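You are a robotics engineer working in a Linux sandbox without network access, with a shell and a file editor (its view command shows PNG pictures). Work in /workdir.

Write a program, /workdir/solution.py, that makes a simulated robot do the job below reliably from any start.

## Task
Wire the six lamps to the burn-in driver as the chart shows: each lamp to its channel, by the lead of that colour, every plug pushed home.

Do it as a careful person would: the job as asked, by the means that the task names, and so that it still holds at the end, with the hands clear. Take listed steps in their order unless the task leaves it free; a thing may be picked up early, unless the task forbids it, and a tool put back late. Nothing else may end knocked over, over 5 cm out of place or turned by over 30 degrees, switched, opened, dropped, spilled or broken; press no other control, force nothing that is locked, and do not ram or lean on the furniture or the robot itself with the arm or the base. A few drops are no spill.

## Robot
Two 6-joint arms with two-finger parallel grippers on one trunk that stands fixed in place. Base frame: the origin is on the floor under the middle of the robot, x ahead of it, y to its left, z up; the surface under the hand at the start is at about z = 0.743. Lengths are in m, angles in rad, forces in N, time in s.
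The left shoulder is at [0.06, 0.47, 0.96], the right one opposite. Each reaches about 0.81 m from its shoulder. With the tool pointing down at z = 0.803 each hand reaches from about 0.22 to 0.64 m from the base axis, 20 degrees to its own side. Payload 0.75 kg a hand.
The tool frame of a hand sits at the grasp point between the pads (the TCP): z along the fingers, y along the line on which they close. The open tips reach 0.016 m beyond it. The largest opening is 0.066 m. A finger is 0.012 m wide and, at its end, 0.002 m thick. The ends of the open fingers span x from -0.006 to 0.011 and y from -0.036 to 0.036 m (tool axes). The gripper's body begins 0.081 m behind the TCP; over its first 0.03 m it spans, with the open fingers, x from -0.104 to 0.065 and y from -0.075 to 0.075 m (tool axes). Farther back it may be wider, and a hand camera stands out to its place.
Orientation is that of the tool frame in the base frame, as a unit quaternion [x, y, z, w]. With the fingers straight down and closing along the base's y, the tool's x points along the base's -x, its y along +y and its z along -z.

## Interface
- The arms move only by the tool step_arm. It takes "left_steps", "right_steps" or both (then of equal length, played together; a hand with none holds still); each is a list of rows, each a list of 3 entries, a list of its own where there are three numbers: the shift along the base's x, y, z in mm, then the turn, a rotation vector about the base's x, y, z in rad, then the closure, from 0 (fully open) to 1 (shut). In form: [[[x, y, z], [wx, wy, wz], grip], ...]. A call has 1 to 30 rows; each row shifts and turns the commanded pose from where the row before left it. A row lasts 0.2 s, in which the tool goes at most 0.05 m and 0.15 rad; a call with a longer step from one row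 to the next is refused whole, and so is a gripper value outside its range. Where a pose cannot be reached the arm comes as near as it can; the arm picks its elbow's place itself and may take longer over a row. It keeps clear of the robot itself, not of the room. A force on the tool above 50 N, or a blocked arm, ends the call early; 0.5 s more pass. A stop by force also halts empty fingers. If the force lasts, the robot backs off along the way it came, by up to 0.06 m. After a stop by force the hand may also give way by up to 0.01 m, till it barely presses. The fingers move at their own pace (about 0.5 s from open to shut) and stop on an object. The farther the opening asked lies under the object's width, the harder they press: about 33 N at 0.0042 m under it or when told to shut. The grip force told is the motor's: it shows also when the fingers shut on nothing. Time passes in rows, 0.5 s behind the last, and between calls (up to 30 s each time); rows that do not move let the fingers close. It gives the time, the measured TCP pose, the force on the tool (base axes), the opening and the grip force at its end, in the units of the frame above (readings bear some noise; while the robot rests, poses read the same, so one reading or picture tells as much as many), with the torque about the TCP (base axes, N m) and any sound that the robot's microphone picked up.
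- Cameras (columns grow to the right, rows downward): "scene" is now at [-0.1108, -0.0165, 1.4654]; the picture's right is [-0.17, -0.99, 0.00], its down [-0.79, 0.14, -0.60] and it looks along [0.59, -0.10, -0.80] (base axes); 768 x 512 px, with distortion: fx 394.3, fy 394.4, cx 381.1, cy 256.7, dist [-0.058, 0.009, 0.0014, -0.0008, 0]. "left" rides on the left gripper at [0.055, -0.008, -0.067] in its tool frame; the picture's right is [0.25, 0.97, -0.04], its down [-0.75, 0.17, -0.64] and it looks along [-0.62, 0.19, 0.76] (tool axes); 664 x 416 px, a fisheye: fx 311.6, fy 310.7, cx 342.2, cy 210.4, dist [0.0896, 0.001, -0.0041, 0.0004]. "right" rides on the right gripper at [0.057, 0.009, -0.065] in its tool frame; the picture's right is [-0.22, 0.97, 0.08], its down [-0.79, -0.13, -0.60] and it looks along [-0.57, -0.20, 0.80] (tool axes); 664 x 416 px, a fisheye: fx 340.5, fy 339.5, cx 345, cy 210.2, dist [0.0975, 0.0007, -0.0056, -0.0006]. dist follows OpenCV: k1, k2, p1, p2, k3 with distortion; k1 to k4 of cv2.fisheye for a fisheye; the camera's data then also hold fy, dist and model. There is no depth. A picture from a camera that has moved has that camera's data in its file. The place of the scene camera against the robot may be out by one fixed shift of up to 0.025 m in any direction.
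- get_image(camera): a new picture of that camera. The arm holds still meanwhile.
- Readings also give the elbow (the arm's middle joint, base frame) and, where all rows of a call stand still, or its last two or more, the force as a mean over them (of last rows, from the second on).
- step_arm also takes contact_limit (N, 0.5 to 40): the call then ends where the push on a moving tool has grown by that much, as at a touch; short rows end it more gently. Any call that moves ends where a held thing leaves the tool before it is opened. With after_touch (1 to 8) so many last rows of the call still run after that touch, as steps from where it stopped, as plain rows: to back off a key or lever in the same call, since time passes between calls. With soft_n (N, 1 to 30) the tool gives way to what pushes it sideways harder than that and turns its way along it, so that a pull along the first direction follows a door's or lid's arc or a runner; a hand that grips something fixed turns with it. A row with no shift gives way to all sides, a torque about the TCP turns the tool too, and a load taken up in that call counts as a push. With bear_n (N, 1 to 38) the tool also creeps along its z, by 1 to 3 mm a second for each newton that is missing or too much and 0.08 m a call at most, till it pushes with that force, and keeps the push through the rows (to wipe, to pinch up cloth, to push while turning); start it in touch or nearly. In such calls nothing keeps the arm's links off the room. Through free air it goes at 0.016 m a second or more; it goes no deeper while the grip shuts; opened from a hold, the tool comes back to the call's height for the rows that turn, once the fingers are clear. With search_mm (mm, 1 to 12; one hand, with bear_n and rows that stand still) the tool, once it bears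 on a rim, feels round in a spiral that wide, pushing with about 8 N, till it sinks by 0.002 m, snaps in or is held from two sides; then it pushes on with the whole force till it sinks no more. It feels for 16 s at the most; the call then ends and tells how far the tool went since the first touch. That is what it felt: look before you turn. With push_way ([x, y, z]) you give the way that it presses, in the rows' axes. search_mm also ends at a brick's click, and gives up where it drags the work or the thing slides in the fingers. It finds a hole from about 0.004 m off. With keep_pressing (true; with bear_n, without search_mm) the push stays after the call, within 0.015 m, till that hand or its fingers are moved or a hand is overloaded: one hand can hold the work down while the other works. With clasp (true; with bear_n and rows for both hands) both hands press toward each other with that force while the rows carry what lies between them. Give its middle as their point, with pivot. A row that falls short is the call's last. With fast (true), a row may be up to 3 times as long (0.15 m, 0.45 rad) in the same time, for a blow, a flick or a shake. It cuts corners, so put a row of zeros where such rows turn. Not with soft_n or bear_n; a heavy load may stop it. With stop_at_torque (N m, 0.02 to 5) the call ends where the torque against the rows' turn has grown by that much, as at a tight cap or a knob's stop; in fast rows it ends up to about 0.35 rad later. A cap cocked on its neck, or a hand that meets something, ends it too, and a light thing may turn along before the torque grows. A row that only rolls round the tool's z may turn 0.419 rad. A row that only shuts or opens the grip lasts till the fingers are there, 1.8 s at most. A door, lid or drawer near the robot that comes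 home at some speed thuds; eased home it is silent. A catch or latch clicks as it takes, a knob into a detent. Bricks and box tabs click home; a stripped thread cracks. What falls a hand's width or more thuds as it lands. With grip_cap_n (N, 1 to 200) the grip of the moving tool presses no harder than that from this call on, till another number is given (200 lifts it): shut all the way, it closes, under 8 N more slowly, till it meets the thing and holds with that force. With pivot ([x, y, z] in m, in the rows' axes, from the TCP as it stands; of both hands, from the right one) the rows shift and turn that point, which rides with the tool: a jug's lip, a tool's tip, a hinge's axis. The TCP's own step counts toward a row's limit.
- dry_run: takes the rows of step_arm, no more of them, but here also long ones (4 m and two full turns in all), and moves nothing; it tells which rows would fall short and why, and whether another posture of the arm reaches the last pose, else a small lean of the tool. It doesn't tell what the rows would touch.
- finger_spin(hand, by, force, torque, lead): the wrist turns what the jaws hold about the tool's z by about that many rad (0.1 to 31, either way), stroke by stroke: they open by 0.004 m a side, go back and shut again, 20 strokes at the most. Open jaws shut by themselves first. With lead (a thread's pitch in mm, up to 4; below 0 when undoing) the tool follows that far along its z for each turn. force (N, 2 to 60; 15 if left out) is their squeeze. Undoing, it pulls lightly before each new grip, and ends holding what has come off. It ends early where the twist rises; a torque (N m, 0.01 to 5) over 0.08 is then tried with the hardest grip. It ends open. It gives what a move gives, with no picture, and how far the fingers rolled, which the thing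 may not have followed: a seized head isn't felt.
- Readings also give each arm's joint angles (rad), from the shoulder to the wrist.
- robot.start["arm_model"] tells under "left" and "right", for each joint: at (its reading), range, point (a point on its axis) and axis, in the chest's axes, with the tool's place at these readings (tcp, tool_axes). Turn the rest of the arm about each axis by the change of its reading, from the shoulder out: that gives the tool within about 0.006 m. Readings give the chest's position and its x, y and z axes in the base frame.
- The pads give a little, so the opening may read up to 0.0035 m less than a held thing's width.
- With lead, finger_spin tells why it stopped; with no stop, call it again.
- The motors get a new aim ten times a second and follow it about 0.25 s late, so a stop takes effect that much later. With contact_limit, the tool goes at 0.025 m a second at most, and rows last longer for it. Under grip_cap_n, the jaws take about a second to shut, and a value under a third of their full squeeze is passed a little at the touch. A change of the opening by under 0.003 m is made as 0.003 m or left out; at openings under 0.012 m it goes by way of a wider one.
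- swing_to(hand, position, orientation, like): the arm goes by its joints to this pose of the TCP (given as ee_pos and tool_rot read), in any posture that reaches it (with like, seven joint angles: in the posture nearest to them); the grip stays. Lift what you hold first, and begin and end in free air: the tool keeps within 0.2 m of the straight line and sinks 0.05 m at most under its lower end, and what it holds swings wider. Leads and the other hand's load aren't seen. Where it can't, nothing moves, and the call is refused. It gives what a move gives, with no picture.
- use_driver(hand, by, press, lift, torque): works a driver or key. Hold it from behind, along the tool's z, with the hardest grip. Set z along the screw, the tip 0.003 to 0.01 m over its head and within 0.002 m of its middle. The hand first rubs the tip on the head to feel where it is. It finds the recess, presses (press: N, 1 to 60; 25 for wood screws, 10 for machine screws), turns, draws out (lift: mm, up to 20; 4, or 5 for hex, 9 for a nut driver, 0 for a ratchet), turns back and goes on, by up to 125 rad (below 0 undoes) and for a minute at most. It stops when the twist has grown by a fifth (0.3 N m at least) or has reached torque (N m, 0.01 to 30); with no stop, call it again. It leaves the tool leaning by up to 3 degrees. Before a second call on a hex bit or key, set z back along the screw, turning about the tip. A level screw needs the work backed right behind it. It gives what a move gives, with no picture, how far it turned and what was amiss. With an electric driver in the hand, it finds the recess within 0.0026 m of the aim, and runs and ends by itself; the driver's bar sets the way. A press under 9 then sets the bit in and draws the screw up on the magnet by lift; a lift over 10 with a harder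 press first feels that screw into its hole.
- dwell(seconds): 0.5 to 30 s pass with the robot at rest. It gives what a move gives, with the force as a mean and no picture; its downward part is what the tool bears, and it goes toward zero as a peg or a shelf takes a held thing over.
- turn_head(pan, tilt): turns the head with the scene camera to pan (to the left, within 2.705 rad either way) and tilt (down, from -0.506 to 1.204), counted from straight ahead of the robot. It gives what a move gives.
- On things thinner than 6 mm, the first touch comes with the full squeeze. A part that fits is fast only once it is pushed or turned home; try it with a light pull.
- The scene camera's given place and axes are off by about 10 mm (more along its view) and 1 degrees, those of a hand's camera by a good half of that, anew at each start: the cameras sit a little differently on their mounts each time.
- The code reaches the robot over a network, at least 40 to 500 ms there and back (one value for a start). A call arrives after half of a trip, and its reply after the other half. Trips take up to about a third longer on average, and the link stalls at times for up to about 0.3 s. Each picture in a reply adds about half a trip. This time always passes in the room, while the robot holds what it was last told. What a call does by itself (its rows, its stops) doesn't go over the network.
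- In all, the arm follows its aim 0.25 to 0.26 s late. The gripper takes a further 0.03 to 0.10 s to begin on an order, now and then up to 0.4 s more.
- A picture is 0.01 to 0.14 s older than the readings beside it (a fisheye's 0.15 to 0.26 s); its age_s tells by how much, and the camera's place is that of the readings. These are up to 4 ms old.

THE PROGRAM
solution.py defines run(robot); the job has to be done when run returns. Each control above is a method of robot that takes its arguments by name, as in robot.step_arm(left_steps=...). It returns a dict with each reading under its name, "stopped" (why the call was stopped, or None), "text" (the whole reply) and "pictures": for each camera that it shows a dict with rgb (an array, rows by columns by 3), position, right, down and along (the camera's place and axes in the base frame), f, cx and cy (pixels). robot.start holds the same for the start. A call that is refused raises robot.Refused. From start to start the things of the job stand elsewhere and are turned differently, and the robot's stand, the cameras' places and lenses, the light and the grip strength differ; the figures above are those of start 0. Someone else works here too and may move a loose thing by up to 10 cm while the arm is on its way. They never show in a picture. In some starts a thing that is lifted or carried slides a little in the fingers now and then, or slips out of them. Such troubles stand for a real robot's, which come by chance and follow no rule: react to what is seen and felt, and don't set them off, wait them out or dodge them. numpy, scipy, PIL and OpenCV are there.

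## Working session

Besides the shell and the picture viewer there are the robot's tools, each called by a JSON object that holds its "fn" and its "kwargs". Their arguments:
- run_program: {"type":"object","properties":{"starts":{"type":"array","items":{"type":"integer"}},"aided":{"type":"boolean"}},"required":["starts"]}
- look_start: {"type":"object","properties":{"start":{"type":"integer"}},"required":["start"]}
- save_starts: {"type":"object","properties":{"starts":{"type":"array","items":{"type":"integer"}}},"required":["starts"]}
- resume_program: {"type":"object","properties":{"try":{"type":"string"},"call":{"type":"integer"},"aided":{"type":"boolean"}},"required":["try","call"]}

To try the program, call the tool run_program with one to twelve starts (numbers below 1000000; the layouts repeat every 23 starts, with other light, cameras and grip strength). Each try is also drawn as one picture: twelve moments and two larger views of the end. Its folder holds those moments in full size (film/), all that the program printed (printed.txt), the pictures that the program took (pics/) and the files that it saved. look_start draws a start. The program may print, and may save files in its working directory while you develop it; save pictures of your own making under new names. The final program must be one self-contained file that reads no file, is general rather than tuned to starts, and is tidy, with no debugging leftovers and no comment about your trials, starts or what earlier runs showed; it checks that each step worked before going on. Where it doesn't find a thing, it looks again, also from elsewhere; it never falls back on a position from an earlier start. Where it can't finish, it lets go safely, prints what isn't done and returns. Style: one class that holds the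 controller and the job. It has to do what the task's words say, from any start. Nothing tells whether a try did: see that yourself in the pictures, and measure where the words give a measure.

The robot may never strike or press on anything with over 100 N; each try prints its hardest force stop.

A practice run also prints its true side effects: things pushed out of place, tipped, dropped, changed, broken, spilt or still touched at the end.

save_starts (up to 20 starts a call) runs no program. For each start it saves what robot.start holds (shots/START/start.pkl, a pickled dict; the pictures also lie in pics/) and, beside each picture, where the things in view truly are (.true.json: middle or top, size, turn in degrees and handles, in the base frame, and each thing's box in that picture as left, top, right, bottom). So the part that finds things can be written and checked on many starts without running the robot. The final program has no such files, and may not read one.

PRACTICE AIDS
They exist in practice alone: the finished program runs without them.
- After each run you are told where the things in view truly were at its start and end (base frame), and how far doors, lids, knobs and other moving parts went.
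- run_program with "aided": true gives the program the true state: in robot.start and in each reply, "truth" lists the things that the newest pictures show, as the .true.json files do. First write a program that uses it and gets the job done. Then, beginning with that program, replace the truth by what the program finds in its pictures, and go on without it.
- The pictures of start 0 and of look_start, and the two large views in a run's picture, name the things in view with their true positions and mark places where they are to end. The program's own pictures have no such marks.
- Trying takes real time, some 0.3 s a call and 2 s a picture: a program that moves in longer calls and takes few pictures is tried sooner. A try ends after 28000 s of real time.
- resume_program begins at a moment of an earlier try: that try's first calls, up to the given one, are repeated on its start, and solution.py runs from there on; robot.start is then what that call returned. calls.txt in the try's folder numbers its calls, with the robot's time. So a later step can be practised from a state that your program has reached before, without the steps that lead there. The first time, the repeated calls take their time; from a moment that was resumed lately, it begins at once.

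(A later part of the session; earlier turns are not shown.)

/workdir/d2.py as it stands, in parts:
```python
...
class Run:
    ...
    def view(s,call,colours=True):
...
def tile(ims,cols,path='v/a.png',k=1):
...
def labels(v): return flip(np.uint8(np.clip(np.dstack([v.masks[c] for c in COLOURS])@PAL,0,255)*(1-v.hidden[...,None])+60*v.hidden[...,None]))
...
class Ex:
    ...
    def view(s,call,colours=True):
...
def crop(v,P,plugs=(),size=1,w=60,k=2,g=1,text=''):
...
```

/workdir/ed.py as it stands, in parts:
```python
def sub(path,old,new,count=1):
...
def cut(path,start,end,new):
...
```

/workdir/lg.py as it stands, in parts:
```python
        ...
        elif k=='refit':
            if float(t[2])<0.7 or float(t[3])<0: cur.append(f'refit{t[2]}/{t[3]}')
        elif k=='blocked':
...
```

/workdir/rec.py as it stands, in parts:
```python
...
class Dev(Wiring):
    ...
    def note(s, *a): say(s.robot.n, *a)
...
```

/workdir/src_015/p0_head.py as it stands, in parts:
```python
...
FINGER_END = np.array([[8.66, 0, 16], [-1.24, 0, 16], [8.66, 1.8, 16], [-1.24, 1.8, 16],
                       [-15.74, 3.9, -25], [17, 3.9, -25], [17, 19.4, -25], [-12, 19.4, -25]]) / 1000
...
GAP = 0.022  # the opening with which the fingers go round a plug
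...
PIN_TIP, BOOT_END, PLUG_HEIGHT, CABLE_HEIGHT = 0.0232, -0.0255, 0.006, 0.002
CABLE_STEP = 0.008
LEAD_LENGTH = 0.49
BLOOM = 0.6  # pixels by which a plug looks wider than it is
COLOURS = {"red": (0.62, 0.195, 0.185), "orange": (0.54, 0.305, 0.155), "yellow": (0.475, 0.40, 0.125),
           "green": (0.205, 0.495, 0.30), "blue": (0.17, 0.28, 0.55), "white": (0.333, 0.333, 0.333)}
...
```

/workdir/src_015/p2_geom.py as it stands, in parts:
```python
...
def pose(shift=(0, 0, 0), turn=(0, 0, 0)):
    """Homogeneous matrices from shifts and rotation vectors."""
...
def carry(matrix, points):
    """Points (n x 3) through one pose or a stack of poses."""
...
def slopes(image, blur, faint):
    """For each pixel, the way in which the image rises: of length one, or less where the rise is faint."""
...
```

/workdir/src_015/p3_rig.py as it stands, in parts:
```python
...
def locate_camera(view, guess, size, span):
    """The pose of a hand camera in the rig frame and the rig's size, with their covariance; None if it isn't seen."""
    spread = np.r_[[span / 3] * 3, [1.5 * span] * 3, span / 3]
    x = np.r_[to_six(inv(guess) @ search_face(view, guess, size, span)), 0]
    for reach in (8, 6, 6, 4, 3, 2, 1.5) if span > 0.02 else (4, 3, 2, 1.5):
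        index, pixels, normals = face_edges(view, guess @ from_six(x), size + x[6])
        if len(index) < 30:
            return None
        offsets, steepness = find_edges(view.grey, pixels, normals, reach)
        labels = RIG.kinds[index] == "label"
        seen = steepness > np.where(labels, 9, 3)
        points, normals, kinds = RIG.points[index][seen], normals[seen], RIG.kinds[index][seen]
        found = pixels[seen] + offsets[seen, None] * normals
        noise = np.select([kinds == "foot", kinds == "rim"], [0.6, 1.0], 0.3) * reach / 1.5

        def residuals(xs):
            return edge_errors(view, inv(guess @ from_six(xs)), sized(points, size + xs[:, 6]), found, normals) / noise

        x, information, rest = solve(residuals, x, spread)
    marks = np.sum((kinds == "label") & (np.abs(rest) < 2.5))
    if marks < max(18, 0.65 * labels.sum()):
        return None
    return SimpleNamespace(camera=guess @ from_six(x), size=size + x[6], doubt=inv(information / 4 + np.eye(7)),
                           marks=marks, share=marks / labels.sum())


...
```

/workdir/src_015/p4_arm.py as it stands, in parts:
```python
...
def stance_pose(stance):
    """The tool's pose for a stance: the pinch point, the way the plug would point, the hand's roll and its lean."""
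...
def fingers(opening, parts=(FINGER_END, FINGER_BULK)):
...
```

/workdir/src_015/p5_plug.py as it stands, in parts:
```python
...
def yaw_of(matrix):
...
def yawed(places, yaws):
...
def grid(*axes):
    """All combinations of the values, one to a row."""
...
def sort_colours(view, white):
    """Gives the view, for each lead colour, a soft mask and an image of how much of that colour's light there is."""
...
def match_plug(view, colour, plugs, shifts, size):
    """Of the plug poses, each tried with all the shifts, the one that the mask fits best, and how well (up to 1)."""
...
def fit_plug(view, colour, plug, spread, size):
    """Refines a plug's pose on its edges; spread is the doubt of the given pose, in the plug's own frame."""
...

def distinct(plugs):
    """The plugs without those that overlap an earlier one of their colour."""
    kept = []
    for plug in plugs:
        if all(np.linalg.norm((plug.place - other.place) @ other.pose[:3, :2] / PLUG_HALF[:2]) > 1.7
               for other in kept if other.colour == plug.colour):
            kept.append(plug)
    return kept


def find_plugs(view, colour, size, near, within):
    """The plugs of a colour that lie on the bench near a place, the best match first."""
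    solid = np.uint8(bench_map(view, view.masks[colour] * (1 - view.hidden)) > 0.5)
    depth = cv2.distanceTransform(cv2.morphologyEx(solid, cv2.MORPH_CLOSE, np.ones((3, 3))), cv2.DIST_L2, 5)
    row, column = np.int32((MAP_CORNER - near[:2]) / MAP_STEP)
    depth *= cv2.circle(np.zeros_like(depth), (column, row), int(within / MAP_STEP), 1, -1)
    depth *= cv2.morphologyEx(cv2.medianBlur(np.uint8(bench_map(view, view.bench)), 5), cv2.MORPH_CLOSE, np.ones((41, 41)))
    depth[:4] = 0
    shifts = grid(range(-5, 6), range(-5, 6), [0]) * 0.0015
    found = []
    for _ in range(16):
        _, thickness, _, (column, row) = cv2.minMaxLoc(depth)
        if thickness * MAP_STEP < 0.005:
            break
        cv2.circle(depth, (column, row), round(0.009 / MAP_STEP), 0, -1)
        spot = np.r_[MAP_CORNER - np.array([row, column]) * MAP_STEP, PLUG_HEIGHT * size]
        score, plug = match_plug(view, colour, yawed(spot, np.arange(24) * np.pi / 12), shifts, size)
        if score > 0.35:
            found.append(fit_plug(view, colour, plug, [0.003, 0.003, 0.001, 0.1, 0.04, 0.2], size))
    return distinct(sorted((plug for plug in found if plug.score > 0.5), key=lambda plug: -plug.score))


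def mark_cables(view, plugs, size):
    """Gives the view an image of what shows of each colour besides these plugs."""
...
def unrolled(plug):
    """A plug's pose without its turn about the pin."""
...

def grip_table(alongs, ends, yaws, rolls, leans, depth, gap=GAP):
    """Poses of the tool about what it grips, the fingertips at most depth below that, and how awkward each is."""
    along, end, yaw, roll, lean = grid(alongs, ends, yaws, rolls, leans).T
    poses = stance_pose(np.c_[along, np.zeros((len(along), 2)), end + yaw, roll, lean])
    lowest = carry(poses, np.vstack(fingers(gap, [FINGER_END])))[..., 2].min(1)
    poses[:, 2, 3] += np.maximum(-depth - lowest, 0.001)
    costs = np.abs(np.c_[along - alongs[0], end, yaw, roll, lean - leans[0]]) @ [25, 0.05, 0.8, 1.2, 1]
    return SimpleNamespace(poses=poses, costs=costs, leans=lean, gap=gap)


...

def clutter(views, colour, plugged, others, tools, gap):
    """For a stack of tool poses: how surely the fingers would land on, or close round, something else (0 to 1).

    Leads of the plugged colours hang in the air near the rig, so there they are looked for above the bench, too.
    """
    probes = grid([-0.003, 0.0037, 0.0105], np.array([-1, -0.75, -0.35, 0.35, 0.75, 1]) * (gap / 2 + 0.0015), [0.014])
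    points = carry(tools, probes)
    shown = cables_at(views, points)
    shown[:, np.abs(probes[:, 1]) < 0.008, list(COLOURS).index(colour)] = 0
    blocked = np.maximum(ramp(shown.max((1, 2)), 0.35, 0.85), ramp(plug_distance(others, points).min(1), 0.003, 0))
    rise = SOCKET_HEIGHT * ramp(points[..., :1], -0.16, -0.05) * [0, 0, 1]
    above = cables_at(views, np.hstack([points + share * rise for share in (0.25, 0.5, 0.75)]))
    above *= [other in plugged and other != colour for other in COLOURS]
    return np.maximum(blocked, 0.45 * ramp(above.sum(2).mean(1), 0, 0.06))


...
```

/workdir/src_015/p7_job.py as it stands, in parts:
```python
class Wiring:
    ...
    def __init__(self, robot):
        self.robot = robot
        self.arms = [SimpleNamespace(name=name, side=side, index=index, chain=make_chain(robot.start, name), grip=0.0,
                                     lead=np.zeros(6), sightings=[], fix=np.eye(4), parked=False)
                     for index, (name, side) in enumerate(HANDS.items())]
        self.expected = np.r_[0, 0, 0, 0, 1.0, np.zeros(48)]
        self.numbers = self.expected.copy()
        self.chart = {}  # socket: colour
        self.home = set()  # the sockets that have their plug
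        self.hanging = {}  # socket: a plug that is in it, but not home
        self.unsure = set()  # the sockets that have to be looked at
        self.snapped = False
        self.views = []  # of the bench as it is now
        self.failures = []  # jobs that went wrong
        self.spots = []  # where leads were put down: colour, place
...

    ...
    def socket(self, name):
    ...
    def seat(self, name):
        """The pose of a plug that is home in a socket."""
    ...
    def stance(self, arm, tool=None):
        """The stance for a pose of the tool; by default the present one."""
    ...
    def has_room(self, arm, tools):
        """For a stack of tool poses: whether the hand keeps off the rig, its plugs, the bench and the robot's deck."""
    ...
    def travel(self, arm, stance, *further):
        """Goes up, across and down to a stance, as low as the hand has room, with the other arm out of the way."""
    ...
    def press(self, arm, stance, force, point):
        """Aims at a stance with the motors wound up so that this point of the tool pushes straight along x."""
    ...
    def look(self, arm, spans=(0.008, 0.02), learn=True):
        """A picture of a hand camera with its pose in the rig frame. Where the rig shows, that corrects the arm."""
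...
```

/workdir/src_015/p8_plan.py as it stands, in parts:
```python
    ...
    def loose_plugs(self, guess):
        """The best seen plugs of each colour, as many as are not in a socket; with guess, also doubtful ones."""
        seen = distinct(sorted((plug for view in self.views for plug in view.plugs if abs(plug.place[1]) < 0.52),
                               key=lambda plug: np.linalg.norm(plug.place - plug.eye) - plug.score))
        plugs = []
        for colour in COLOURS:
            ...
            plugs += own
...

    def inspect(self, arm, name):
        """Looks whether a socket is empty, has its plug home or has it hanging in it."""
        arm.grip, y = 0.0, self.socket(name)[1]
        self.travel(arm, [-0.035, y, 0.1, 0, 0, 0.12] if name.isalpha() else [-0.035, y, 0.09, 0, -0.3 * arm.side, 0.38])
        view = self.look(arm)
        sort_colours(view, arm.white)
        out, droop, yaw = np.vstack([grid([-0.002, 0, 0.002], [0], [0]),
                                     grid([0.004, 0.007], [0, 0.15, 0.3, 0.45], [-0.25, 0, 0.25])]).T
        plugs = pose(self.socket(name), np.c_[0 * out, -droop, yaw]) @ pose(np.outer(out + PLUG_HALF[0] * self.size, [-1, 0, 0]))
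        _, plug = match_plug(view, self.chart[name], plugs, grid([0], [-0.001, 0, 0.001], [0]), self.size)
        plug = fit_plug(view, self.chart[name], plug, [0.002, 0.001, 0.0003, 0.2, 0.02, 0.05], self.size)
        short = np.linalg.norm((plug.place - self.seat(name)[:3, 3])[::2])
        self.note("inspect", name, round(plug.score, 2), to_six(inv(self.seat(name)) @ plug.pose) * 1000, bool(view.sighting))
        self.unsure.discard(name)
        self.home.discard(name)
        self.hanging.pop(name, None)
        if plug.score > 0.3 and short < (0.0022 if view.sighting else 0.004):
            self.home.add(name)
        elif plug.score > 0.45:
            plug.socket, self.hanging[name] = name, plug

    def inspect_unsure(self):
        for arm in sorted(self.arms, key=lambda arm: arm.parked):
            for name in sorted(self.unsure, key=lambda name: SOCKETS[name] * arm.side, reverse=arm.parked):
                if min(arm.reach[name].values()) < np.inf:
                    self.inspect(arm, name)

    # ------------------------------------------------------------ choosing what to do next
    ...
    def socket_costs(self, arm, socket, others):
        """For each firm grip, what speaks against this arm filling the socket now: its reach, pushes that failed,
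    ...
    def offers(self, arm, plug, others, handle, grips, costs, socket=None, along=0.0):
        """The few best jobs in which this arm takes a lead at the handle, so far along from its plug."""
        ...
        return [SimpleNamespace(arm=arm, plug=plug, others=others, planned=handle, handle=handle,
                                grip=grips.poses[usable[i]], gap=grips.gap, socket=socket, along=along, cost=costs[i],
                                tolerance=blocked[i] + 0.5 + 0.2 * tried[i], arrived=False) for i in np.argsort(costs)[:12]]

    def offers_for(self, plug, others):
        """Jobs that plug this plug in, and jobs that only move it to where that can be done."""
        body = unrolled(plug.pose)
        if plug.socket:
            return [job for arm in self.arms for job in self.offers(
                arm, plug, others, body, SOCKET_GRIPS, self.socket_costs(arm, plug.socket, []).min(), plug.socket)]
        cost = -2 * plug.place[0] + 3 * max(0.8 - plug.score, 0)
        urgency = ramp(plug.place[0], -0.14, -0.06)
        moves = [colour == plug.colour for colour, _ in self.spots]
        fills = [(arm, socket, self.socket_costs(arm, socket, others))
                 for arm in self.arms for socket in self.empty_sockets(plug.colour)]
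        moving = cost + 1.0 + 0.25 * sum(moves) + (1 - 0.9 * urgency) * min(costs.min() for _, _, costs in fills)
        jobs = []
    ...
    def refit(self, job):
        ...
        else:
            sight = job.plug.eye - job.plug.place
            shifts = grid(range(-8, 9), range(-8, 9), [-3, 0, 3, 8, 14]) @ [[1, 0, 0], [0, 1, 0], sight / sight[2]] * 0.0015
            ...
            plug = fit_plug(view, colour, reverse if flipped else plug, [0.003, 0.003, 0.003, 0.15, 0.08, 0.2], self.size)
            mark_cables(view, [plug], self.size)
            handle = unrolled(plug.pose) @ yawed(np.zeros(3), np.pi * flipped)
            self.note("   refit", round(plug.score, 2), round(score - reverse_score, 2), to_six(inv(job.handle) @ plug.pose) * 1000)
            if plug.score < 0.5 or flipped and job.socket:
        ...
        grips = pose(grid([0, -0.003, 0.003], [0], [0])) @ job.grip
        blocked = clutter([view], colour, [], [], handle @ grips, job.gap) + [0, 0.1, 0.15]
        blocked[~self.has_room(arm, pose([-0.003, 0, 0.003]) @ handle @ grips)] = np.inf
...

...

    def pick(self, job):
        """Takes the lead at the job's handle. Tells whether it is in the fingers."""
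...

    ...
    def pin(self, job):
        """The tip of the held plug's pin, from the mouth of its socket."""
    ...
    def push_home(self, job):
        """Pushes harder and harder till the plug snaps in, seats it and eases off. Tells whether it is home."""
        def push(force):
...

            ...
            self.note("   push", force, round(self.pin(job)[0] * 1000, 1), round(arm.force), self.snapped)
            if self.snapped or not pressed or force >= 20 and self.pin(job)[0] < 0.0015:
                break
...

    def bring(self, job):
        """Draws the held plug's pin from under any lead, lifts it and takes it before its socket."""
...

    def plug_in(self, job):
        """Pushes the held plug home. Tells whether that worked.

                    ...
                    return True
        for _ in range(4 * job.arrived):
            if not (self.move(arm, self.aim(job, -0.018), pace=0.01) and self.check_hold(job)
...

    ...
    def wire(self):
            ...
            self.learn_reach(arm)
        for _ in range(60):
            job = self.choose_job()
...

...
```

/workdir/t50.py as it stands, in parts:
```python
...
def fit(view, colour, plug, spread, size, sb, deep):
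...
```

View /workdir/v/a.png

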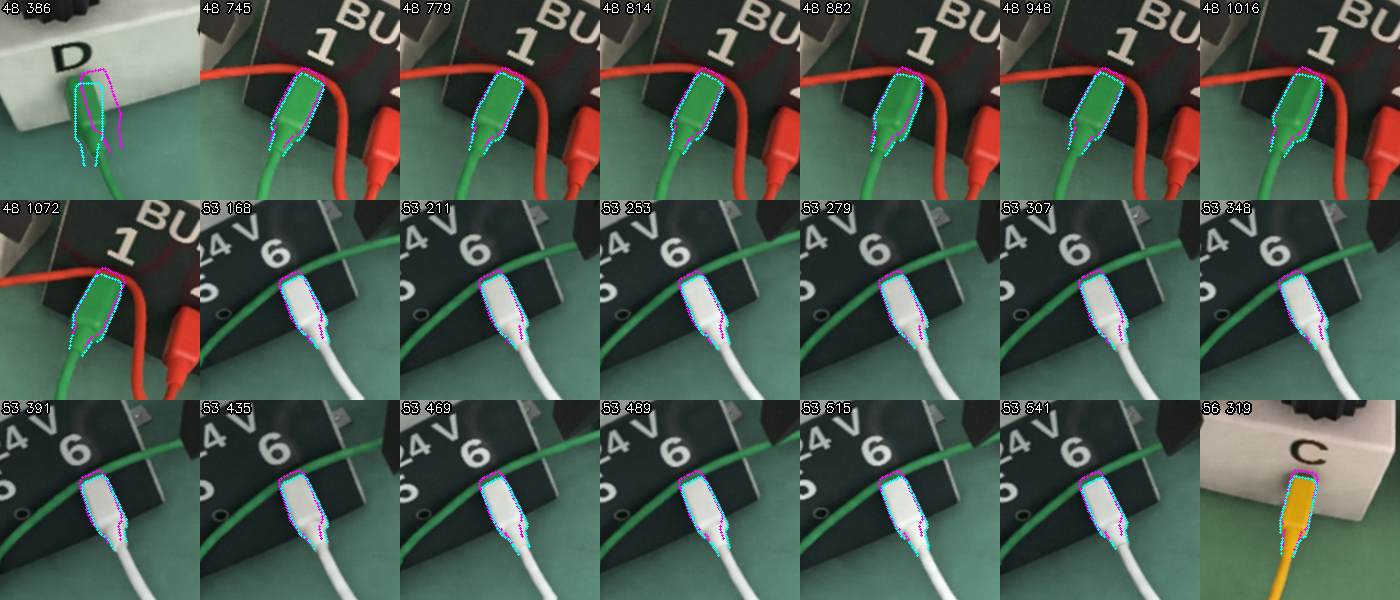

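```bash
cd /workdir && python3 lg.py '015_start58' | grep -E ' (B|C) a' | cut -c1-420; python3 lg.py '015_start63' | grep -E ' (2) a' | cut -c1-420;  python3 lg.py '014_start56' | grep -E ' (D|C) a' | cut -c1-420; echo; python3 lg.py '015_*' | grep 'pin\[' | grep -v '\*' | cut -c1-300
```

```text
309 l yellow C a0.0 c0.32 t0.5 (-157,181,-2400) s12.2 pin[0.6,0.5,0.2]r-0.0/0.384 2.0/16 4.2/16 6.6/17 7.7/27 9.8/29 14.9/29 19.7/43 334:STOP 19.4/3 iC:1.0[-1.8,-0.2]
375 l blue B a0.0 c0.46 t0.5 (-226,-36,-2369) blk0.4 s12.0 pin[0.6,0.4,-0.5]r-0.0/0.343 1.9/16 2.8/21 5.7/14 8.0/30 12.5/27 17.9/30 20.2/43 400:STOP 19.9/6 iB:1.0[-3.2,-0.2] FAILED
512 l blue B a0.0 c0.9 t0.5 (-19,275,7) s12.2 pin[6.4,-0.2,-1.0]r-0.0/0.349 6.8/20 6.9/16 7.5/21 8.4/24 11.0/27 15.7/28 20.3/37 526:STOP 19.9/4 iB:1.0[-1.8,-0.2]
773 l yellow C a0.0 c0.0 t0.5 (-19,200,-13) s12.0 pin[6.3,-0.8,-0.6]r-0.0/0.385 6.5/20 6.9/20* seat8.0/21 iC:1.0[-0.4,-0.2] iB:1.0[-2.4,-0.2]
805 l blue B a0.0 c0.9 t0.5 (-19,274,26) s12.2 pin[7.2,-0.9,-0.2]r0.0/0.347 7.4/19 8.7/21* seat9.3/23 iB:1.0[-0.3,-0.2] iE:0.36[-0.5,-0.1]
508 l red 2 a0.0 c0.67 t0.57 (-162,-2,-2458) blk1.0 FAILED
674 l red 2 a0.0 c2.16 t0.87 (-163,-1,-2457) blk0.4 s12.0 pin[0.3,0.3,0.1]r-0.0/0.503 2.6/7 2.8/25 4.8/17 5.6/28 6.6/36 7.3/48 7.7/50 701:STOP 8.0/6 i2:1.0[-2.3,-0.1] FAILED
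721 l red 2 a0.0 c0.9 t0.5 (-19,60,11) s12.0 pin[7.3,-0.1,-0.4]r0.01/0.507 7.5/14 7.4/26 7.5/28 7.5/33 9.0/33* seat9.2/37 i2:1.0[-0.4,-0.1] iE:0.44[-0.3,-0.1]
291 l yellow C a0.0 c0.77 t0.5 (-159,86,-1090) s11.2 pin[-0.0,-0.2,0.3]r-0.0/0.421 0.9/17 1.4/13 1.6/26 3.7/26 6.0/38 8.0/44 12.9/42 20.2/36 315:STOP 19.9/8 iC:1.0[-3.4,-0.2] FAILED
332 l yellow C a0.0 c0.9 t0.5 (-20,203,-5) s11.3 pin[5.7,-0.7,-0.3]r0.0/0.427 5.7/17 6.0/12 6.1/18 6.2/23 6.9/31 7.6/32 8.4/42 9.6/38* seat9.8/33 iC:1.0[-0.6,-0.1]
493 l green D a0.0 c1.47 t0.5 (-287,70,1800) MISS1 refit0.67/0.13 s11.2 pin[0.3,1.3,-0.6]r-0.5/0.539 1.8/20 2.6/26 3.7/33 5.8/32 7.0/40 7.4/49 516:STOP 7.4/18 iD:0.89[-3.7,-0.1] FAILED
533 r green D a0.0 c0.31 t0.5 (-20,-202,2) MISS1 s11.2 pin[7.4,-1.5,-1.9]r0.01/0.578 7.7/19 7.6/34 7.7/21 10.8/13* seat11.0/28 iD:0.95[-0.7,-0.2]

309 l yellow C a0.0 c0.32 t0.5 (-157,181,-2400) s12.2 pin[0.6,0.5,0.2]r-0.0/0.384 2.0/16 4.2/16 6.6/17 7.7/27 9.8/29 14.9/29 19.7/43 334:STOP 19.4/3 iC:1.0[-1.8,-0.2]
375 l blue B a0.0 c0.46 t0.5 (-226,-36,-2369) blk0.4 s12.0 pin[0.6,0.4,-0.5]r-0.0/0.343 1.9/16 2.8/21 5.7/14 8.0/30 12.5/27 17.9/30 20.2/43 400:STOP 19.9/6 iB:1.0[-3.2,-0.2] FAILED
512 l blue B a0.0 c0.9 t0.5 (-19,275,7) s12.2 pin[6.4,-0.2,-1.0]r-0.0/0.349 6.8/20 6.9/16 7.5/21 8.4/24 11.0/27 15.7/28 20.3/37 526:STOP 19.9/4 iB:1.0[-1.8,-0.2]
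674 l red 2 a0.0 c2.16 t0.87 (-163,-1,-2457) blk0.4 s12.0 pin[0.3,0.3,0.1]r-0.0/0.503 2.6/7 2.8/25 4.8/17 5.6/28 6.6/36 7.3/48 7.7/50 701:STOP 8.0/6 i2:1.0[-2.3,-0.1] FAILED
2227 l red 2 a0.0 c3.89 t1.36 (-220,104,-420) refit0.51/0.02 blk1.0 blk0.9 s11.2 held0.45/0.61[-2.7,2.1,381.0]0.0112 held0.37/0.64[-2.6,1.7,381.7]0.0112 held0.36/0.61[-2.4,1.7,381.7]0.0112 pin[1.5,-0.5,-0.4]r-0.0/0.474 7.4/14 14.9/22 15.1/38 15.1/36 15.2/42 15.4/40 18.7/40 2251:STOP 18.2/8 i2:0.0[2.
```

```bash
cd /workdir && export OMP_NUM_THREADS=1 OPENBLAS_NUM_THREADS=1 && cat > t58.py <<'E'
from d2 import *
def at_height(eye, place, height): return eye + (place - eye) * (height - eye[2]) / (place[2] - eye[2])
def jobs(r):
    out=[]
    for l in r.lines:
        t=l.split()
        if t[1:2]==['JOB']:
            s=np.array(re.findall(r'\[([^\]]*)\]',l)[0].split(),float)/1000
            out.append(SimpleNamespace(call=int(t[0]),colour=t[3],along=float(t[5]),stance=s,refits=[],held=None))
        if t[1:2]==['refit']: out[-1].refits.append((int(t[0]),float(t[2])))
        if t[1:2]==['held'] and out[-1].held is None: out[-1].held=l
    return out
if __name__=='__main__':
  ims=[]
  for name,cs in (('015_start60',(270,345,632,787,1150,1544)),('015_start67',(1290,1386,1808,2145,470))):
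    r=Ex(name)
    for j in jobs(r):
        if j.call not in cs: continue
        P=j.stance[:3]; print(name,j.call)
        sv=sorted([c for c in r.looks if j.call-18<c<=j.call and r.looks[c]['sighting'] is None],key=lambda c:np.linalg.norm(r.looks[c]['camera'][:3,3]-P))[:2]
        for c in sv+[j.refits[0][0]]:
            v=r.view(c); res=[]
            eye=r.looks[sv[0]]['camera'][:3,3]
            for p in (0,0.25,0.5,0.75,1.0,-0.4):
                spot=at_height(eye,np.r_[P[:2],.006],0.006+0.0145*abs(p)); s=eye-spot
                sh=grid(range(-8, 9), range(-8, 9), [0] if c==sv[0] else [-3,0,3,8,14]) @ [[1, 0, 0], [0, 1, 0], s / s[2]] * 0.0015
                sc,T=match_plug(v,j.colour,yawed(spot,np.arange(24)*np.pi/12)@pose(turn=[0,p,0]),sh,r.size)
                res.append(fit_plug(v,j.colour,T,[0.003, 0.003, 0.001, 0.1 if p==0 else .3, 0.04 if p==0 else .1, 0.2],r.size))
            print('  ',c,' '.join('%.2f(%.1f,%.0f)'%(q.score,yaw_of(q.pose),q.place[2]*1000) for q in res))
            b=max(res,key=lambda q:q.score)
            ims.append(crop(v,b.place,[b.pose],r.size,w=75 if c>j.call else 50,k=1 if c>j.call else 1.5,text='%d %.2f'%(c,-np.arcsin(b.pose[2,0]))))
  tile(ims,9)
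E
python3 t58.py
```

```text
015_start60 270
   266 0.85(1.0,6) 1.00(0.7,9) 0.99(0.7,13) 0.83(0.6,17) 0.85(-1.1,21) 0.84(-2.4,12)
   268 0.96(1.1,1) 0.98(0.8,5) 0.98(0.7,9) 0.95(0.5,18) 0.75(0.0,21) 0.97(1.4,12)
   272 0.82(0.5,1) 0.83(0.8,13) 1.00(0.7,10) 0.84(0.8,10) 0.46(1.3,16) 0.86(-2.4,8)
015_start60 345
   341 0.62(0.6,6) 0.67(0.5,9) 0.79(0.5,12) 0.77(0.5,16) 0.64(-2.4,21) 0.63(-2.6,11)
   343 0.72(0.8,1) 0.74(0.6,5) 0.76(0.4,18) 0.69(-1.8,17) 0.64(-1.1,16) 0.70(1.1,12)
   347 0.52(-0.2,6) 0.59(0.0,5) 0.78(0.4,9) 0.78(0.5,27) 0.49(1.2,17) 0.62(0.1,33)
015_start60 632
   623 0.79(1.8,6) 0.80(1.6,9) 0.83(1.5,13) 0.81(1.2,17) 0.69(0.7,20) 0.82(2.0,12)
   621 0.78(1.8,18) 0.79(1.6,10) 0.81(1.5,9) 0.78(1.2,12) 0.82(0.8,27) 0.73(-1.6,12)
   636 0.58(-2.6,6) 0.66(1.6,8) 0.71(1.6,9) 0.66(1.6,17) 0.71(2.0,15) 0.66(-2.1,7)
015_start60 787
   778 0.96(-1.4,6) 0.94(-1.2,10) 0.99(-1.1,12) 0.99(-1.0,17) 0.98(-0.8,20) 0.98(-1.5,11)
   776 0.81(-1.3,1) 0.89(-1.2,5) 0.98(-1.2,8) 0.90(-1.1,13) 0.73(-1.0,15) 0.79(-1.4,7)
   790 0.65(-0.6,6) 0.73(-0.8,5) 0.93(-1.1,10) 0.79(-1.7,12) 0.63(-1.9,17) 0.83(2.1,7)
015_start60 1150
   1150 0.69(-1.8,6) 0.66(-1.7,10) 0.81(-1.5,13) 0.86(-1.3,16) 0.74(0.6,20) 0.60(1.5,12)
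   1148 0.97(-1.7,18) 0.93(-1.6,14) 0.93(-1.5,18) 0.96(-1.4,17) 0.87(-1.2,15) 1.00(-1.8,16)
   1153 0.46(-1.1,18) 0.51(-1.8,14) 0.67(-1.8,17) 0.57(-1.2,17) 0.53(-0.8,20) 0.52(1.3,16)
015_start60 1544
   1535 0.82(1.2,6) 0.85(1.1,10) 1.00(1.0,12) 0.99(0.9,17) 0.90(0.7,20) 0.76(-2.1,11)
   1533 0.95(1.4,1) 0.97(1.2,5) 0.97(1.0,8) 0.96(0.9,13) 0.87(0.5,22) 0.87(1.5,7)
   1547 0.61(-0.3,18) 0.65(0.0,22) 0.70(0.3,18) 0.81(1.0,27) 0.78(1.6,16) 0.71(-0.7,24)
015_start67 470
   461 0.68(0.6,6) 0.66(0.5,10) 0.71(0.5,14) 0.73(0.4,17) 0.62(0.2,20) 0.66(-2.6,11)
   459 0.66(0.6,6) 0.65(0.5,5) 0.68(0.3,26) 0.67(-0.0,13) 0.63(-1.2,32) 0.66(0.8,12)
   473 0.62(-2.6,10) 0.72(0.6,9) 0.73(0.5,8) 0.60(0.5,10) 0.49(0.3,15) 0.65(-2.6,11)
015_start67 1290
   1283 0.53(-0.9,6) 0.59(-0.3,9) 0.74(-0.2,13) 0.72(-0.2,17) 0.62(-0.3,20) 0.56(-1.0,12)
   1281 0.24(2.8,27) 0.27(2.6,5) 0.26(2.3,8) 0.20(2.1,17) 0.20(1.8,21) 0.19(2.9,17)
   1293 0.43(0.7,6) 0.47(-2.9,14) 0.53(-1.0,34) 0.71(-1.4,16) 0.69(-1.1,15) 0.55(2.9,16)
015_start67 1386
   1379 0.76(-1.2,6) 0.73(-1.0,10) 0.72(-0.7,13) 0.62(1.5,18) 0.67(0.8,21) 0.71(-1.5,13)
   1377 0.64(-1.1,1) 0.68(-1.0,4) 0.61(1.3,9) 0.65(1.2,14) 0.52(0.9,16) 0.66(-1.5,8)
   1389 0.34(1.4,2) 0.45(1.3,22) 0.45(2.1,18) 0.38(1.1,16) 0.38(1.0,15) 0.42(1.6,24)
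015_start67 1808
   1801 0.26(2.1,6) 0.27(2.1,10) 0.25(-1.0,12) 0.30(-1.1,16) 0.34(-1.3,21) 0.25(2.2,12)
   1799 0.43(2.6,18) 0.43(2.6,14) 0.42(2.5,8) 0.47(1.3,12) 0.59(1.3,33) 0.45(2.4,7)
   1811 0.54(-1.1,2) 0.63(-1.0,5) 0.68(2.3,13) 0.56(-1.3,11) 0.44(2.3,14) 0.59(2.1,7)
015_start67 2145
   2136 0.63(-0.7,6) 0.59(-0.7,9) 0.56(-0.7,13) 0.56(-0.7,16) 0.60(-1.0,21) 0.58(-1.0,12)
   2134 0.86(-0.9,1) 0.90(-0.8,9) 0.90(-0.7,13) 0.89(-0.5,21) 0.83(-0.5,17) 0.88(-1.0,16)
   2148 0.57(-0.7,10) 0.67(-0.8,9) 0.81(-0.7,9) 0.64(-0.8,38) 0.78(-1.4,22) 0.73(2.4,8)
```

View /workdir/v/a.png

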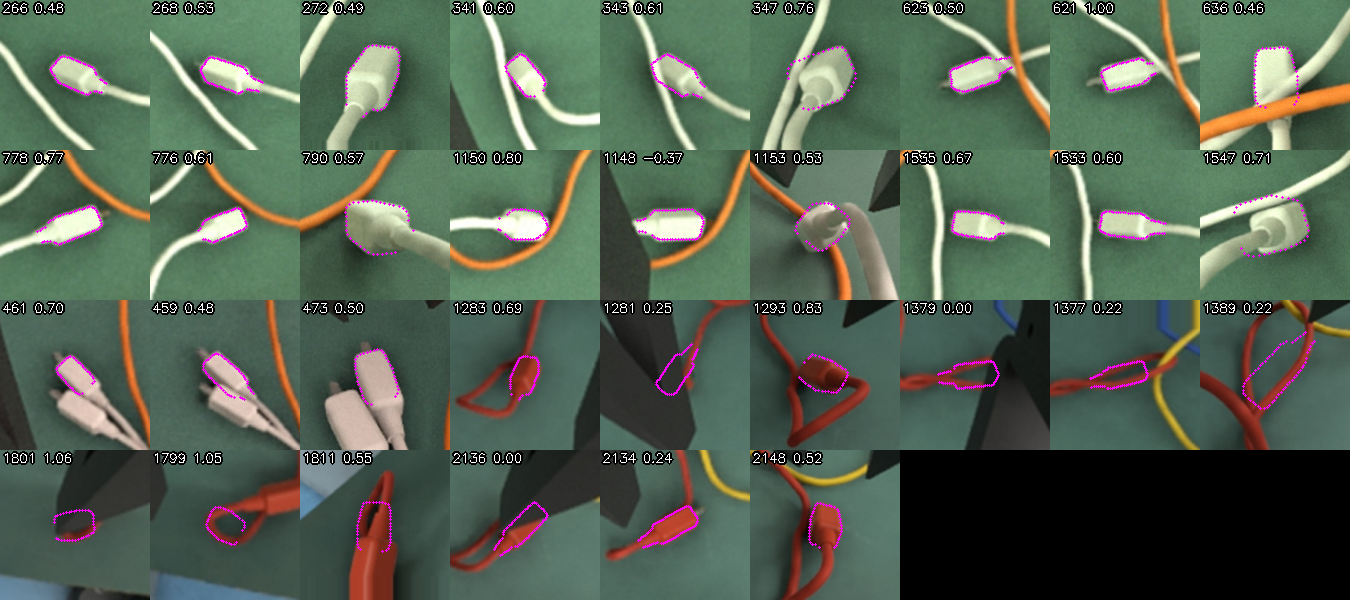

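```bash
cd /workdir && cat > e3.py <<'E'
from ed import *
# --- sightings
sub('p3_rig.py','''    if marks < max(18, 0.65 * labels.sum()):
        return None
''','''    if marks < max(18, (0.85 if span > 0.02 else 0.7) * labels.sum()) or abs(x[6]) > max(span, 0.025):
        return None
''')
# --- plugs
sub('p5_plug.py','''def distinct(plugs):''','''def on_level(eye, place, height):
    """The point at this height on the line of sight through a place."""
    return eye + (place - eye) * (height - eye[2]) / (place[2] - eye[2])


def place_plug(view, colour, eye, place, yaws, pitch, shifts, size):
    """The best fit of a plug that lies level, or that its lead tips onto its pin, about where an eye saw it."""
    spot = on_level(eye, place, (PLUG_HEIGHT + 0.013 * pitch) * size)
    turns = Rotation.from_euler("ZYX", grid(yaws, [pitch], [0, -0.5, 0.5] if pitch else [0]))
    shifts = shifts @ [[1, 0, 0], [0, 1, 0], (eye - spot) / (eye - spot)[2]]
    _, plug = match_plug(view, colour, pose(spot, turns.as_rotvec()), shifts, size)
    spread = [0.003, 0.003, 0.003, 0.15, 0.08, 0.2] if shifts[:, 2].any() else [0.003, 0.003, 0.001, 0.1, 0.04, 0.2]
    return fit_plug(view, colour, plug, spread + pitch * np.array([0, 0, 0, 0.3, 0.1, 0]), size)


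def distinct(plugs):''')
cut('p5_plug.py','''        score, plug = match_plug(view, colour, yawed(spot''','''    return distinct(sorted(''','''        eye, yaws = view.camera[:3, 3], np.arange(24) * np.pi / 12
        level = place_plug(view, colour, eye, spot, yaws, 0, shifts, size)
        tipped = place_plug(view, colour, eye, spot, yaws, TIPPED, shifts, size) if 0.4 < level.score < 0.92 else level
        found.append(tipped if tipped.score > max(level.score + 0.08, 0.65) else level)
''')
sub('p0_head.py','''CABLE_STEP = 0.008
''','''TIPPED = 0.5  # the usual pitch of a plug that stands on its pin
CABLE_STEP = 0.008
''')
sub('p5_plug.py','''    shown[:, np.abs(probes[:, 1]) < 0.008, list(COLOURS).index(colour)] = 0''','''    shown[(np.abs(probes[:, 1]) < 0.008) | (points[:, 6:7, 2] > 0.0105), list(COLOURS).index(colour)] = 0''')
cut('p5_plug.py','def grip_table(','def clutter(','''def grip_table(alongs, ends, yaws, rolls, leans, widths, above=0.001, depth=0.0055, gap=GAP):
    """Poses of the tool about what it grips, the fingertips at most depth below that, and how awkward each is.

    The widths are the least and the largest opening at which the fingers hold the right thing.
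    """
    along, end, yaw, roll, lean = grid(alongs, ends, yaws, rolls, leans).T
    poses = stance_pose(np.c_[along, np.zeros((len(along), 2)), end + yaw, roll, lean])
    lowest = carry(poses, np.vstack(fingers(gap, [FINGER_END])))[..., 2].min(1)
    poses[:, 2, 3] += np.maximum(-depth - lowest, above)
    costs = np.abs(np.c_[along - alongs[0], end, yaw, roll, lean - leans[0]]) @ [25, 0.05, 0.8, 1.2, 1]
    return SimpleNamespace(poses=poses, costs=costs, leans=lean, widths=widths, gap=gap)


BENCH = grid(np.arange(-0.34, -0.01, 0.003), np.arange(-0.48, 0.48, 0.0035), [CABLE_HEIGHT])
FIRM_LEANS, SOCKET_ROLLS, SQUARELY = (0.38, 0.47, 0.56), (0, -0.25, 0.25, -0.45, 0.45), (0.0107, 0.0132)
FIRM_GRIPS = grip_table([-0.002, -0.007, 0.002], [0], [0], [0, -0.2, 0.2], FIRM_LEANS, SQUARELY)
SOCKET_GRIPS = grip_table([-0.003], [0], [0], SOCKET_ROLLS, [0.38], SQUARELY, above=-0.002, depth=0.02)
BOOT_GRIPS = grip_table([-0.021], [0], [0], SOCKET_ROLLS, [0.38], (0.002, 0.0132), above=-0.003, depth=0.02)
BODY_GRIPS = grip_table([-0.002, -0.009, 0.007], [0, np.pi], [0, -0.3, 0.3], [0, -0.2, 0.2, -0.35, 0.35],
                        [0.3, 0.1, -0.1, 0.5], (0.005, 0.019))
CABLE_GRIPS = grip_table([0], [0, np.pi], [0, -0.35, 0.35, -0.65, 0.65], [0, -0.15, 0.15], [0.25, 0.05, -0.15, 0.45],
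                         (0.0006, 0.0039), depth=CABLE_HEIGHT, gap=0.017)


''')
# --- plan
sub('p8_plan.py','''        seen = distinct(sorted((plug for view in self.views for plug in view.plugs if abs(plug.place[1]) < 0.52),
                               key=lambda plug: np.linalg.norm(plug.place - plug.eye) - plug.score))
''','''        def doubt(plug):
            missed = sum(job.plug.colour == plug.colour and np.linalg.norm(job.planned[:3, 3] - plug.place) < 0.025
                         for job in self.failures)
            return np.linalg.norm(plug.place - plug.eye) - plug.score + 0.1 * missed

        seen = [plug for view in self.views for plug in view.plugs if abs(plug.place[1]) < 0.52]
        seen = distinct(sorted(seen, key=doubt))
''')
cut('p8_plan.py','    def inspect(self','    def inspect_unsure','''    def inspect(self, arm, name):
        """Looks whether a socket is empty, has its plug home or has it hanging in it."""
        arm.grip, colour, socket, seat = 0.0, self.chart[name], self.socket(name), self.seat(name)[:3, 3]
        height, roll, lean = (0.1, 0, 0.12) if name.isalpha() else (0.09, -0.3 * arm.side, 0.38)
        for back in (0, 0.015, 0.03):
            self.travel(arm, [-0.035 - back, socket[1], height, 0, roll, lean + 4 * back])
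            view = self.look(arm)
            if view.sighting:
                break
        sort_colours(view, arm.white)
        view.slopes = slopes(view.grey, 1.2, 5)
        out, droop, yaw = np.vstack([grid([-0.002, 0, 0.002], [0], [0]),
                                     grid([0.004, 0.007], [0, 0.15, 0.3, 0.45], [-0.25, 0, 0.25])]).T
        plugs = pose(socket, np.c_[0 * out, -droop, yaw]) @ pose(seat - socket - np.outer(out, [1, 0, 0]))
        _, plug = match_plug(view, colour, plugs, grid([0], [-0.001, 0, 0.001], [0]), self.size)
        plug = fit_plug(view, colour, plug, [0.002, 0.001, 0.0003, 0.2, 0.02, 0.05], self.size)
        short = seat[0] - on_level(plug.eye, plug.place, seat[2])[0]
        self.note("inspect", name, round(plug.score, 2), np.r_[-short, (plug.place - seat)[1:]] * 1000, bool(view.sighting))
        self.unsure.discard(name)
        self.home.discard(name)
        self.hanging.pop(name, None)
        if plug.score > 0.45 and short < (0.0022 if name in self.clicked else 0.0011):
            self.home.add(name)
        elif plug.score > 0.55:
            plug.socket, self.hanging[name] = name, plug

''')
sub('p8_plan.py','grip=grips.poses[usable[i]], gap=grips.gap,','grips=grips, grip=grips.poses[usable[i]],')
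cut('p8_plan.py','''        """Jobs that plug this plug in, and''','        cost = -2 * plug.place[0]','''        """Jobs that plug this plug in, and jobs that only move it to where that can be done.

        A plug that hangs in its socket is pushed on from behind its body, where it can't slip through the fingers.
        If that has failed, it is drawn out and set in anew.
        """
        body = unrolled(plug.pose)
        if plug.socket:
            grips = SOCKET_GRIPS if sum(job.plug.socket == plug.socket for job in self.failures) % 2 else BOOT_GRIPS
            return [job for arm in self.arms for job in self.offers(
                arm, plug, others, body, grips, self.socket_costs(arm, plug.socket, []).min(), plug.socket)]
''')
cut('p8_plan.py','''            sight = job.plug.eye - job.plug.place''','''            mark_cables(view, [plug], self.size)''','''            shifts = grid(range(-8, 9), range(-8, 9), [-3, 0, 3, 8, 14]) * 0.0015
            yaws, was = yaw_of(job.handle) + np.linspace(-0.45, 0.45, 7), -np.arcsin(job.plug.pose[2, 0])
            fits = [(place_plug(view, colour, job.plug.eye, job.plug.place, yaws + np.pi * flipped, pitch, shifts, self.size),
                     flipped, 0.15 * flipped + 0.15 * abs(pitch - was) + 0.1 * pitch)
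                    for flipped in (False, True) for pitch in (0, TIPPED)]
            plug, flipped, _ = max(fits, key=lambda fit: fit[0].score - fit[2])
''')
sub('p8_plan.py','round(score - reverse_score, 2), to_six','round(-plug.pose[2, 0], 2), flipped, to_six')
cut('p8_plan.py','''        blocked = clutter([view], colour, [], [], handle @ grips''','    def pick(','''        blocked = clutter([view], colour, [], [], handle @ grips, job.grips.gap) + [0, 0.1, 0.15]
        blocked[~self.has_room(arm, pose([-0.003, 0, 0.003]) @ handle @ grips)] = np.inf
        job.grip = grips[np.argmin(blocked)]
        self.note("   blocked", blocked, round(job.tolerance, 2))
        return blocked.min() < job.tolerance

    def holds(self, job):
        least, largest = job.grips.widths
        return least < job.arm.opening / self.size < largest

''')
cut('p8_plan.py','''            if self.snapped or not pressed or force >= 20''','''    def bring(''','''            depth = self.pin(job)[0]
            if self.snapped or not pressed or depth > 0.0125 or force >= 20 and depth < 0.0015:
                break
        if self.snapped and pressed and arm.force < 44:
            pressed = push(min(force, 15))
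            self.note("   seat", round(self.pin(job)[0] * 1000, 1), round(arm.force))
        for easing in (min(force, 10), 2) if pressed else ():
            self.press(arm, self.stance(arm), easing, tip)
        if self.snapped:
            self.clicked.add(job.socket)
        return self.snapped or force >= 12 and depth > 0.0075 * self.size

''')
sub('p8_plan.py','''        """Pushes harder and harder till the plug snaps in, seats it and eases off. Tells whether it is home."""''','''        """Pushes harder and harder till the plug snaps in or slips, and eases off. Tells whether it stays in."""''')
sub('p8_plan.py','''        self.snapped = False
        self.note("   pin"''','''        self.snapped = False
        self.clicked.discard(job.socket)
        self.note("   pin"''')
cut('p8_plan.py','''        """Pushes the held plug home. Tells''','''        for _ in range(4 * job.arrived):''','''        """Sets the held plug into its socket and pushes it home. Tells whether it stays in."""
        arm = job.arm
        job.roll = self.stance(arm)[4]
        job.arrived = bool(job.plug.socket) or self.bring(job)
        if job.grips is BOOT_GRIPS:
            self.push_home(job)
            return True
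''')
sub('p8_plan.py','for _ in range(60):','for _ in range(90):')
sub('p7_job.py','''        self.snapped = False
''','''        self.clicked = set()  # the sockets whose plug was heard to snap in
        self.snapped = False
''')
E
python3 e3.py && sh build.sh && sed -i "s/if float(t\[2\])<0.7 or float(t\[3\])<0: cur.append(f'refit{t\[2\]}\/{t\[3\]}')/if float(t[2])<0.7 or abs(float(t[3]))>0.25 or t[4]=='True': cur.append(f'refit{t[2]}\/{t[3]}'+('flip' if t[4]=='True' else ''))/" lg.py && grep -n refit lg.py && cat t44.py
```

```text
16:        elif k=='refit':
17:            if float(t[2])<0.7 or abs(float(t[3]))>0.25 or t[4]=='True': cur.append(f'refit{t[2]}/{t[3]}'+('flip' if t[4]=='True' else ''))
# first surveys: scores of the two best plugs of each colour, and of the best surplus one
from d2 import *
from multiprocessing import Pool
def one(n):
    r=Run(n); c=calls(r,'JOB')[0]; ps=[]
    for k in [k for k in r.looks if k<=c and r.looks[k]['white'] is not None][:8]:
        v=r.view(k); ps+=[p for col in COLOURS for p in find_plugs(v,col,r.size,np.array([-.17,v.camera[1,3]]),0.23)]
    seen=distinct(sorted((p for p in ps if abs(p.place[1])<.52),key=lambda p:np.linalg.norm(p.place-p.eye)-p.score))
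    good=[];bad=[]
    for col in COLOURS:
        own=[p for p in seen if p.colour==col]; good+=[(col[0],round(float(p.score),2)) for p in own[:2]]+[(col[0],0)]*(2-len(own)); bad+=[(col[0],round(float(p.score),2),*(p.place[:2]*1000).astype(int).tolist()) for p in own[2:]]
    return n,good,bad
if __name__=='__main__':
    t=time.time(); al=[]
    for n,g,b in Pool(2).map(one,[d.split('/')[1] for d in sorted(glob.glob('runs/014_*'))]):
        al+=[s for _,s in g]; print(n,[x for x in g if x[1]<0.8],'surplus',b)
    print(np.mean(al),np.percentile(al,[2,5,10,25])*100,time.time()-t)
```

```bash
cd /workdir && export OMP_NUM_THREADS=1 OPENBLAS_NUM_THREADS=1 && cat > t59.py <<'E'
# first surveys + refits of all plug jobs, with the tipped hypothesis
from t58 import *
from multiprocessing import Pool
def refit(view,colour,plug,yaw,size):
    shifts = grid(range(-8, 9), range(-8, 9), [-3, 0, 3, 8, 14]) * 0.0015
    yaws, was = yaw + np.linspace(-0.45, 0.45, 7), -np.arcsin(plug.pose[2, 0])
    fits = [(place_plug(view, colour, plug.eye, plug.place, yaws + np.pi * flipped, pitch, shifts, size),
             flipped, 0.15 * flipped + 0.15 * abs(pitch - was) + 0.1 * pitch) for flipped in (False, True) for pitch in (0, TIPPED)]
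    return max(fits, key=lambda fit: fit[0].score - fit[2])[0]
def one(n):
    r=Ex(n); out=[]; cnt=0; prev=0
    for j in jobs(r):
        if j.along or not j.refits or j.call>1600: continue
        P=j.stance[:3]
        sv=sorted([c for c in r.looks if j.call-18<c<=j.call and r.looks[c]['sighting'] is None],key=lambda c:np.linalg.norm(r.looks[c]['camera'][:3,3]-P))[:2]
        ps=[p for c in sv for p in find_plugs(r.view(c),j.colour,r.size,P,0.025)]
        if not ps: out.append(f'{n} {j.call} none'); continue
        p=min(ps,key=lambda p:np.linalg.norm(p.place-p.eye)-p.score); seq=[p]
        for c,_ in j.refits: seq.append(refit(r.view(c),j.colour,seq[-1],yaw_of(seq[-1].pose),r.size))
        cnt+=1
        if any(abs(q.pose[2,0])>0.25 or q.score<0.55 for q in seq):
            out.append(f'{n} {j.call} {j.colour} '+' '.join('%.2f(p%.2f y%.1f z%.0f)'%(q.score,-np.arcsin(q.pose[2,0]),yaw_of(q.pose),q.place[2]*1000) for q in seq)+' old '+str([s for _,s in j.refits])+(' held '+re.findall(r'\[([^\]]*)\]',j.held)[0].split()[5] if j.held else ''))
    return out,cnt
if __name__=='__main__':
    t=time.time(); N=0
    for out,cnt in Pool(2).map(one,[p[3:-4] for p in sorted(glob.glob('ex/015*'))]):
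        N+=cnt
        for o in out: print(o[9:])
    print(N,time.time()-t)
E
timeout 560 python3 t59.py
```

```text
58 654 red 0.82(p0.61 y0.2 z12) 0.73(p0.06 y-0.0 z5) 0.80(p0.52 y0.1 z8) old [0.74, 0.63] held 379.8
60 270 white 1.00(p0.52 y0.7 z11) 1.00(p0.46 y0.7 z9) 0.90(p0.47 y0.7 z9) old [0.7, 0.63] held 934.3
60 301 red 0.98(p0.55 y0.7 z12) 1.00(p0.19 y0.8 z7) 1.00(p0.03 y0.8 z4) old [1.0, 1.0] held 378.9
60 345 white 0.79(p0.59 y0.5 z11) 0.78(p0.54 y0.4 z8) old [0.36]
60 500 blue 0.99(p0.56 y-1.5 z12) 1.00(p0.04 y-1.6 z4) 1.00(p-0.00 y-1.6 z4) old [1.0, 1.0] held 382.7
60 655 white 0.80(p0.01 y1.8 z5) 0.84(p0.52 y1.6 z6) old [0.66]
60 787 white 0.99(p0.62 y-1.2 z11) 0.94(p0.57 y-1.1 z10) old [0.29]
60 809 white 0.97(p0.62 y-1.2 z12) 0.99(p0.59 y-1.2 z12) old [0.43]
60 988 white 0.88(p0.67 y-0.9 z11) 0.81(p0.49 y-0.6 z14) old [0.4]
60 1031 white 0.87(p0.61 y-0.9 z11) 0.61(p0.42 y-0.4 z9) old [0.26]
60 1150 white 0.98(p0.79 y-1.4 z11) 0.72(p0.54 y-1.7 z16) old [0.55]
60 1172 white 0.99(p0.80 y-1.4 z11) 0.62(p0.62 y-1.2 z11) old [0.23]
60 1193 white 0.99(p0.79 y-1.4 z11) 0.78(p0.54 y-1.8 z16) old [0.37]
60 1292 white 0.99(p0.73 y-0.7 z12) 0.96(p0.66 y-0.6 z10) old [0.3]
60 1313 white 1.00(p0.74 y-0.7 z11) 0.67(p0.52 y-0.9 z12) old [0.27]
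60 1334 white 0.99(p0.74 y-0.7 z11) 0.58(p0.47 y-0.8 z7) old [0.42]
60 1373 white 1.00(p0.71 y-0.7 z12) 0.83(p0.51 y-0.6 z8) old [0.36]
60 1428 white 0.94(p0.59 y-0.9 z11) 0.97(p0.61 y-0.8 z13) 0.97(p0.59 y-0.8 z13) old [0.97, 0.93]
60 1544 white 1.00(p0.65 y1.0 z11) 0.72(p0.60 y1.0 z10) old [0.28]
60 1566 white 0.99(p0.65 y1.0 z12) 0.96(p0.61 y1.0 z11) old [0.3]
60 1588 white 0.96(p0.63 y1.0 z11) 0.73(p0.61 y1.0 z10) old [0.28]
64 237 white 0.93(p0.64 y0.9 z11) 0.78(p0.42 y1.5 z11) 0.95(p0.14 y1.5 z13) old [0.9, 0.94]
64 261 white 0.94(p0.63 y1.0 z11) 0.88(p0.45 y1.4 z9) 0.94(p-0.01 y1.5 z7) old [0.93, 0.92] held 377.9
64 640 white 0.90(p0.61 y1.0 z11) 1.00(p0.24 y1.4 z11) old [0.99]
66 617 yellow 0.98(p0.01 y2.5 z5) 0.88(p0.02 y2.5 z17) 0.95(p0.50 y2.5 z21) old [0.79, 0.82]
66 677 yellow 0.99(p0.75 y-0.0 z11) 1.00(p0.64 y-0.1 z9) 0.90(p0.65 y-0.1 z10) old [0.55, 0.34]
66 701 yellow 0.99(p0.74 y-0.1 z10) 0.76(p0.64 y-0.1 z8) old [0.47]
66 745 yellow 0.90(p-0.01 y-0.3 z5) 1.00(p0.64 y-0.1 z9) old [0.53]
66 841 red 0.86(p0.64 y-1.3 z12) 0.93(p0.36 y-1.6 z4) 0.85(p0.02 y-1.6 z5) old [0.83, 0.85] held 756.8
67 255 green 0.94(p0.38 y0.5 z13) 0.95(p0.00 y0.5 z-0) 0.93(p0.00 y0.5 z1) old [0.94, 0.97] held 375.7
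67 470 white 0.71(p0.48 y0.5 z12) 0.65(p0.40 y0.5 z6) old [0.65]
67 492 yellow 0.77(p0.53 y0.6 z13) 0.94(p0.32 y0.6 z6) old [0.96]
67 612 orange 0.99(p0.54 y1.5 z10) 1.00(p0.07 y1.5 z7) 1.00(p0.03 y1.5 z6) old [1.0, 1.0] held 379.8
67 735 white 0.94(p0.45 y-0.6 z12) 0.95(p0.02 y-0.7 z4) 0.96(p-0.01 y-0.7 z4) old [0.95, 0.95] held 464.8
67 1121 red 0.84(p0.44 y-2.6 z12) 0.85(p0.45 y-2.6 z9) 0.82(p-0.02 y-2.6 z18) old [0.82, 0.84]
67 1290 red 0.78(p0.60 y-0.1 z12) 0.67(p0.54 y-0.1 z8) old [0.31]
67 1329 red 0.77(p-0.01 y-0.6 z5) 0.67(p0.59 y-0.1 z9) 0.61(p0.55 y-0.5 z7) old [0.56, 0.36]
67 1386 red 0.53(p0.00 y2.1 z6) 0.37(p-0.01 y2.2 z2) old [0.43]
67 1442 none
67 1464 red 0.56(p-0.00 y-1.3 z6) 0.35(p0.01 y-1.1 z27) old [0.36]
67 1520 none
67 1576 none
68 563 white 0.81(p0.46 y1.5 z13) 0.91(p-0.00 y1.5 z8) 0.91(p-0.03 y1.5 z7) old [0.9, 0.88]
68 720 white 0.91(p0.40 y1.9 z12) 0.97(p0.30 y1.8 z15) 0.94(p0.02 y1.9 z7) old [0.92, 0.94] held 375.4
223 114.0479347705841
```

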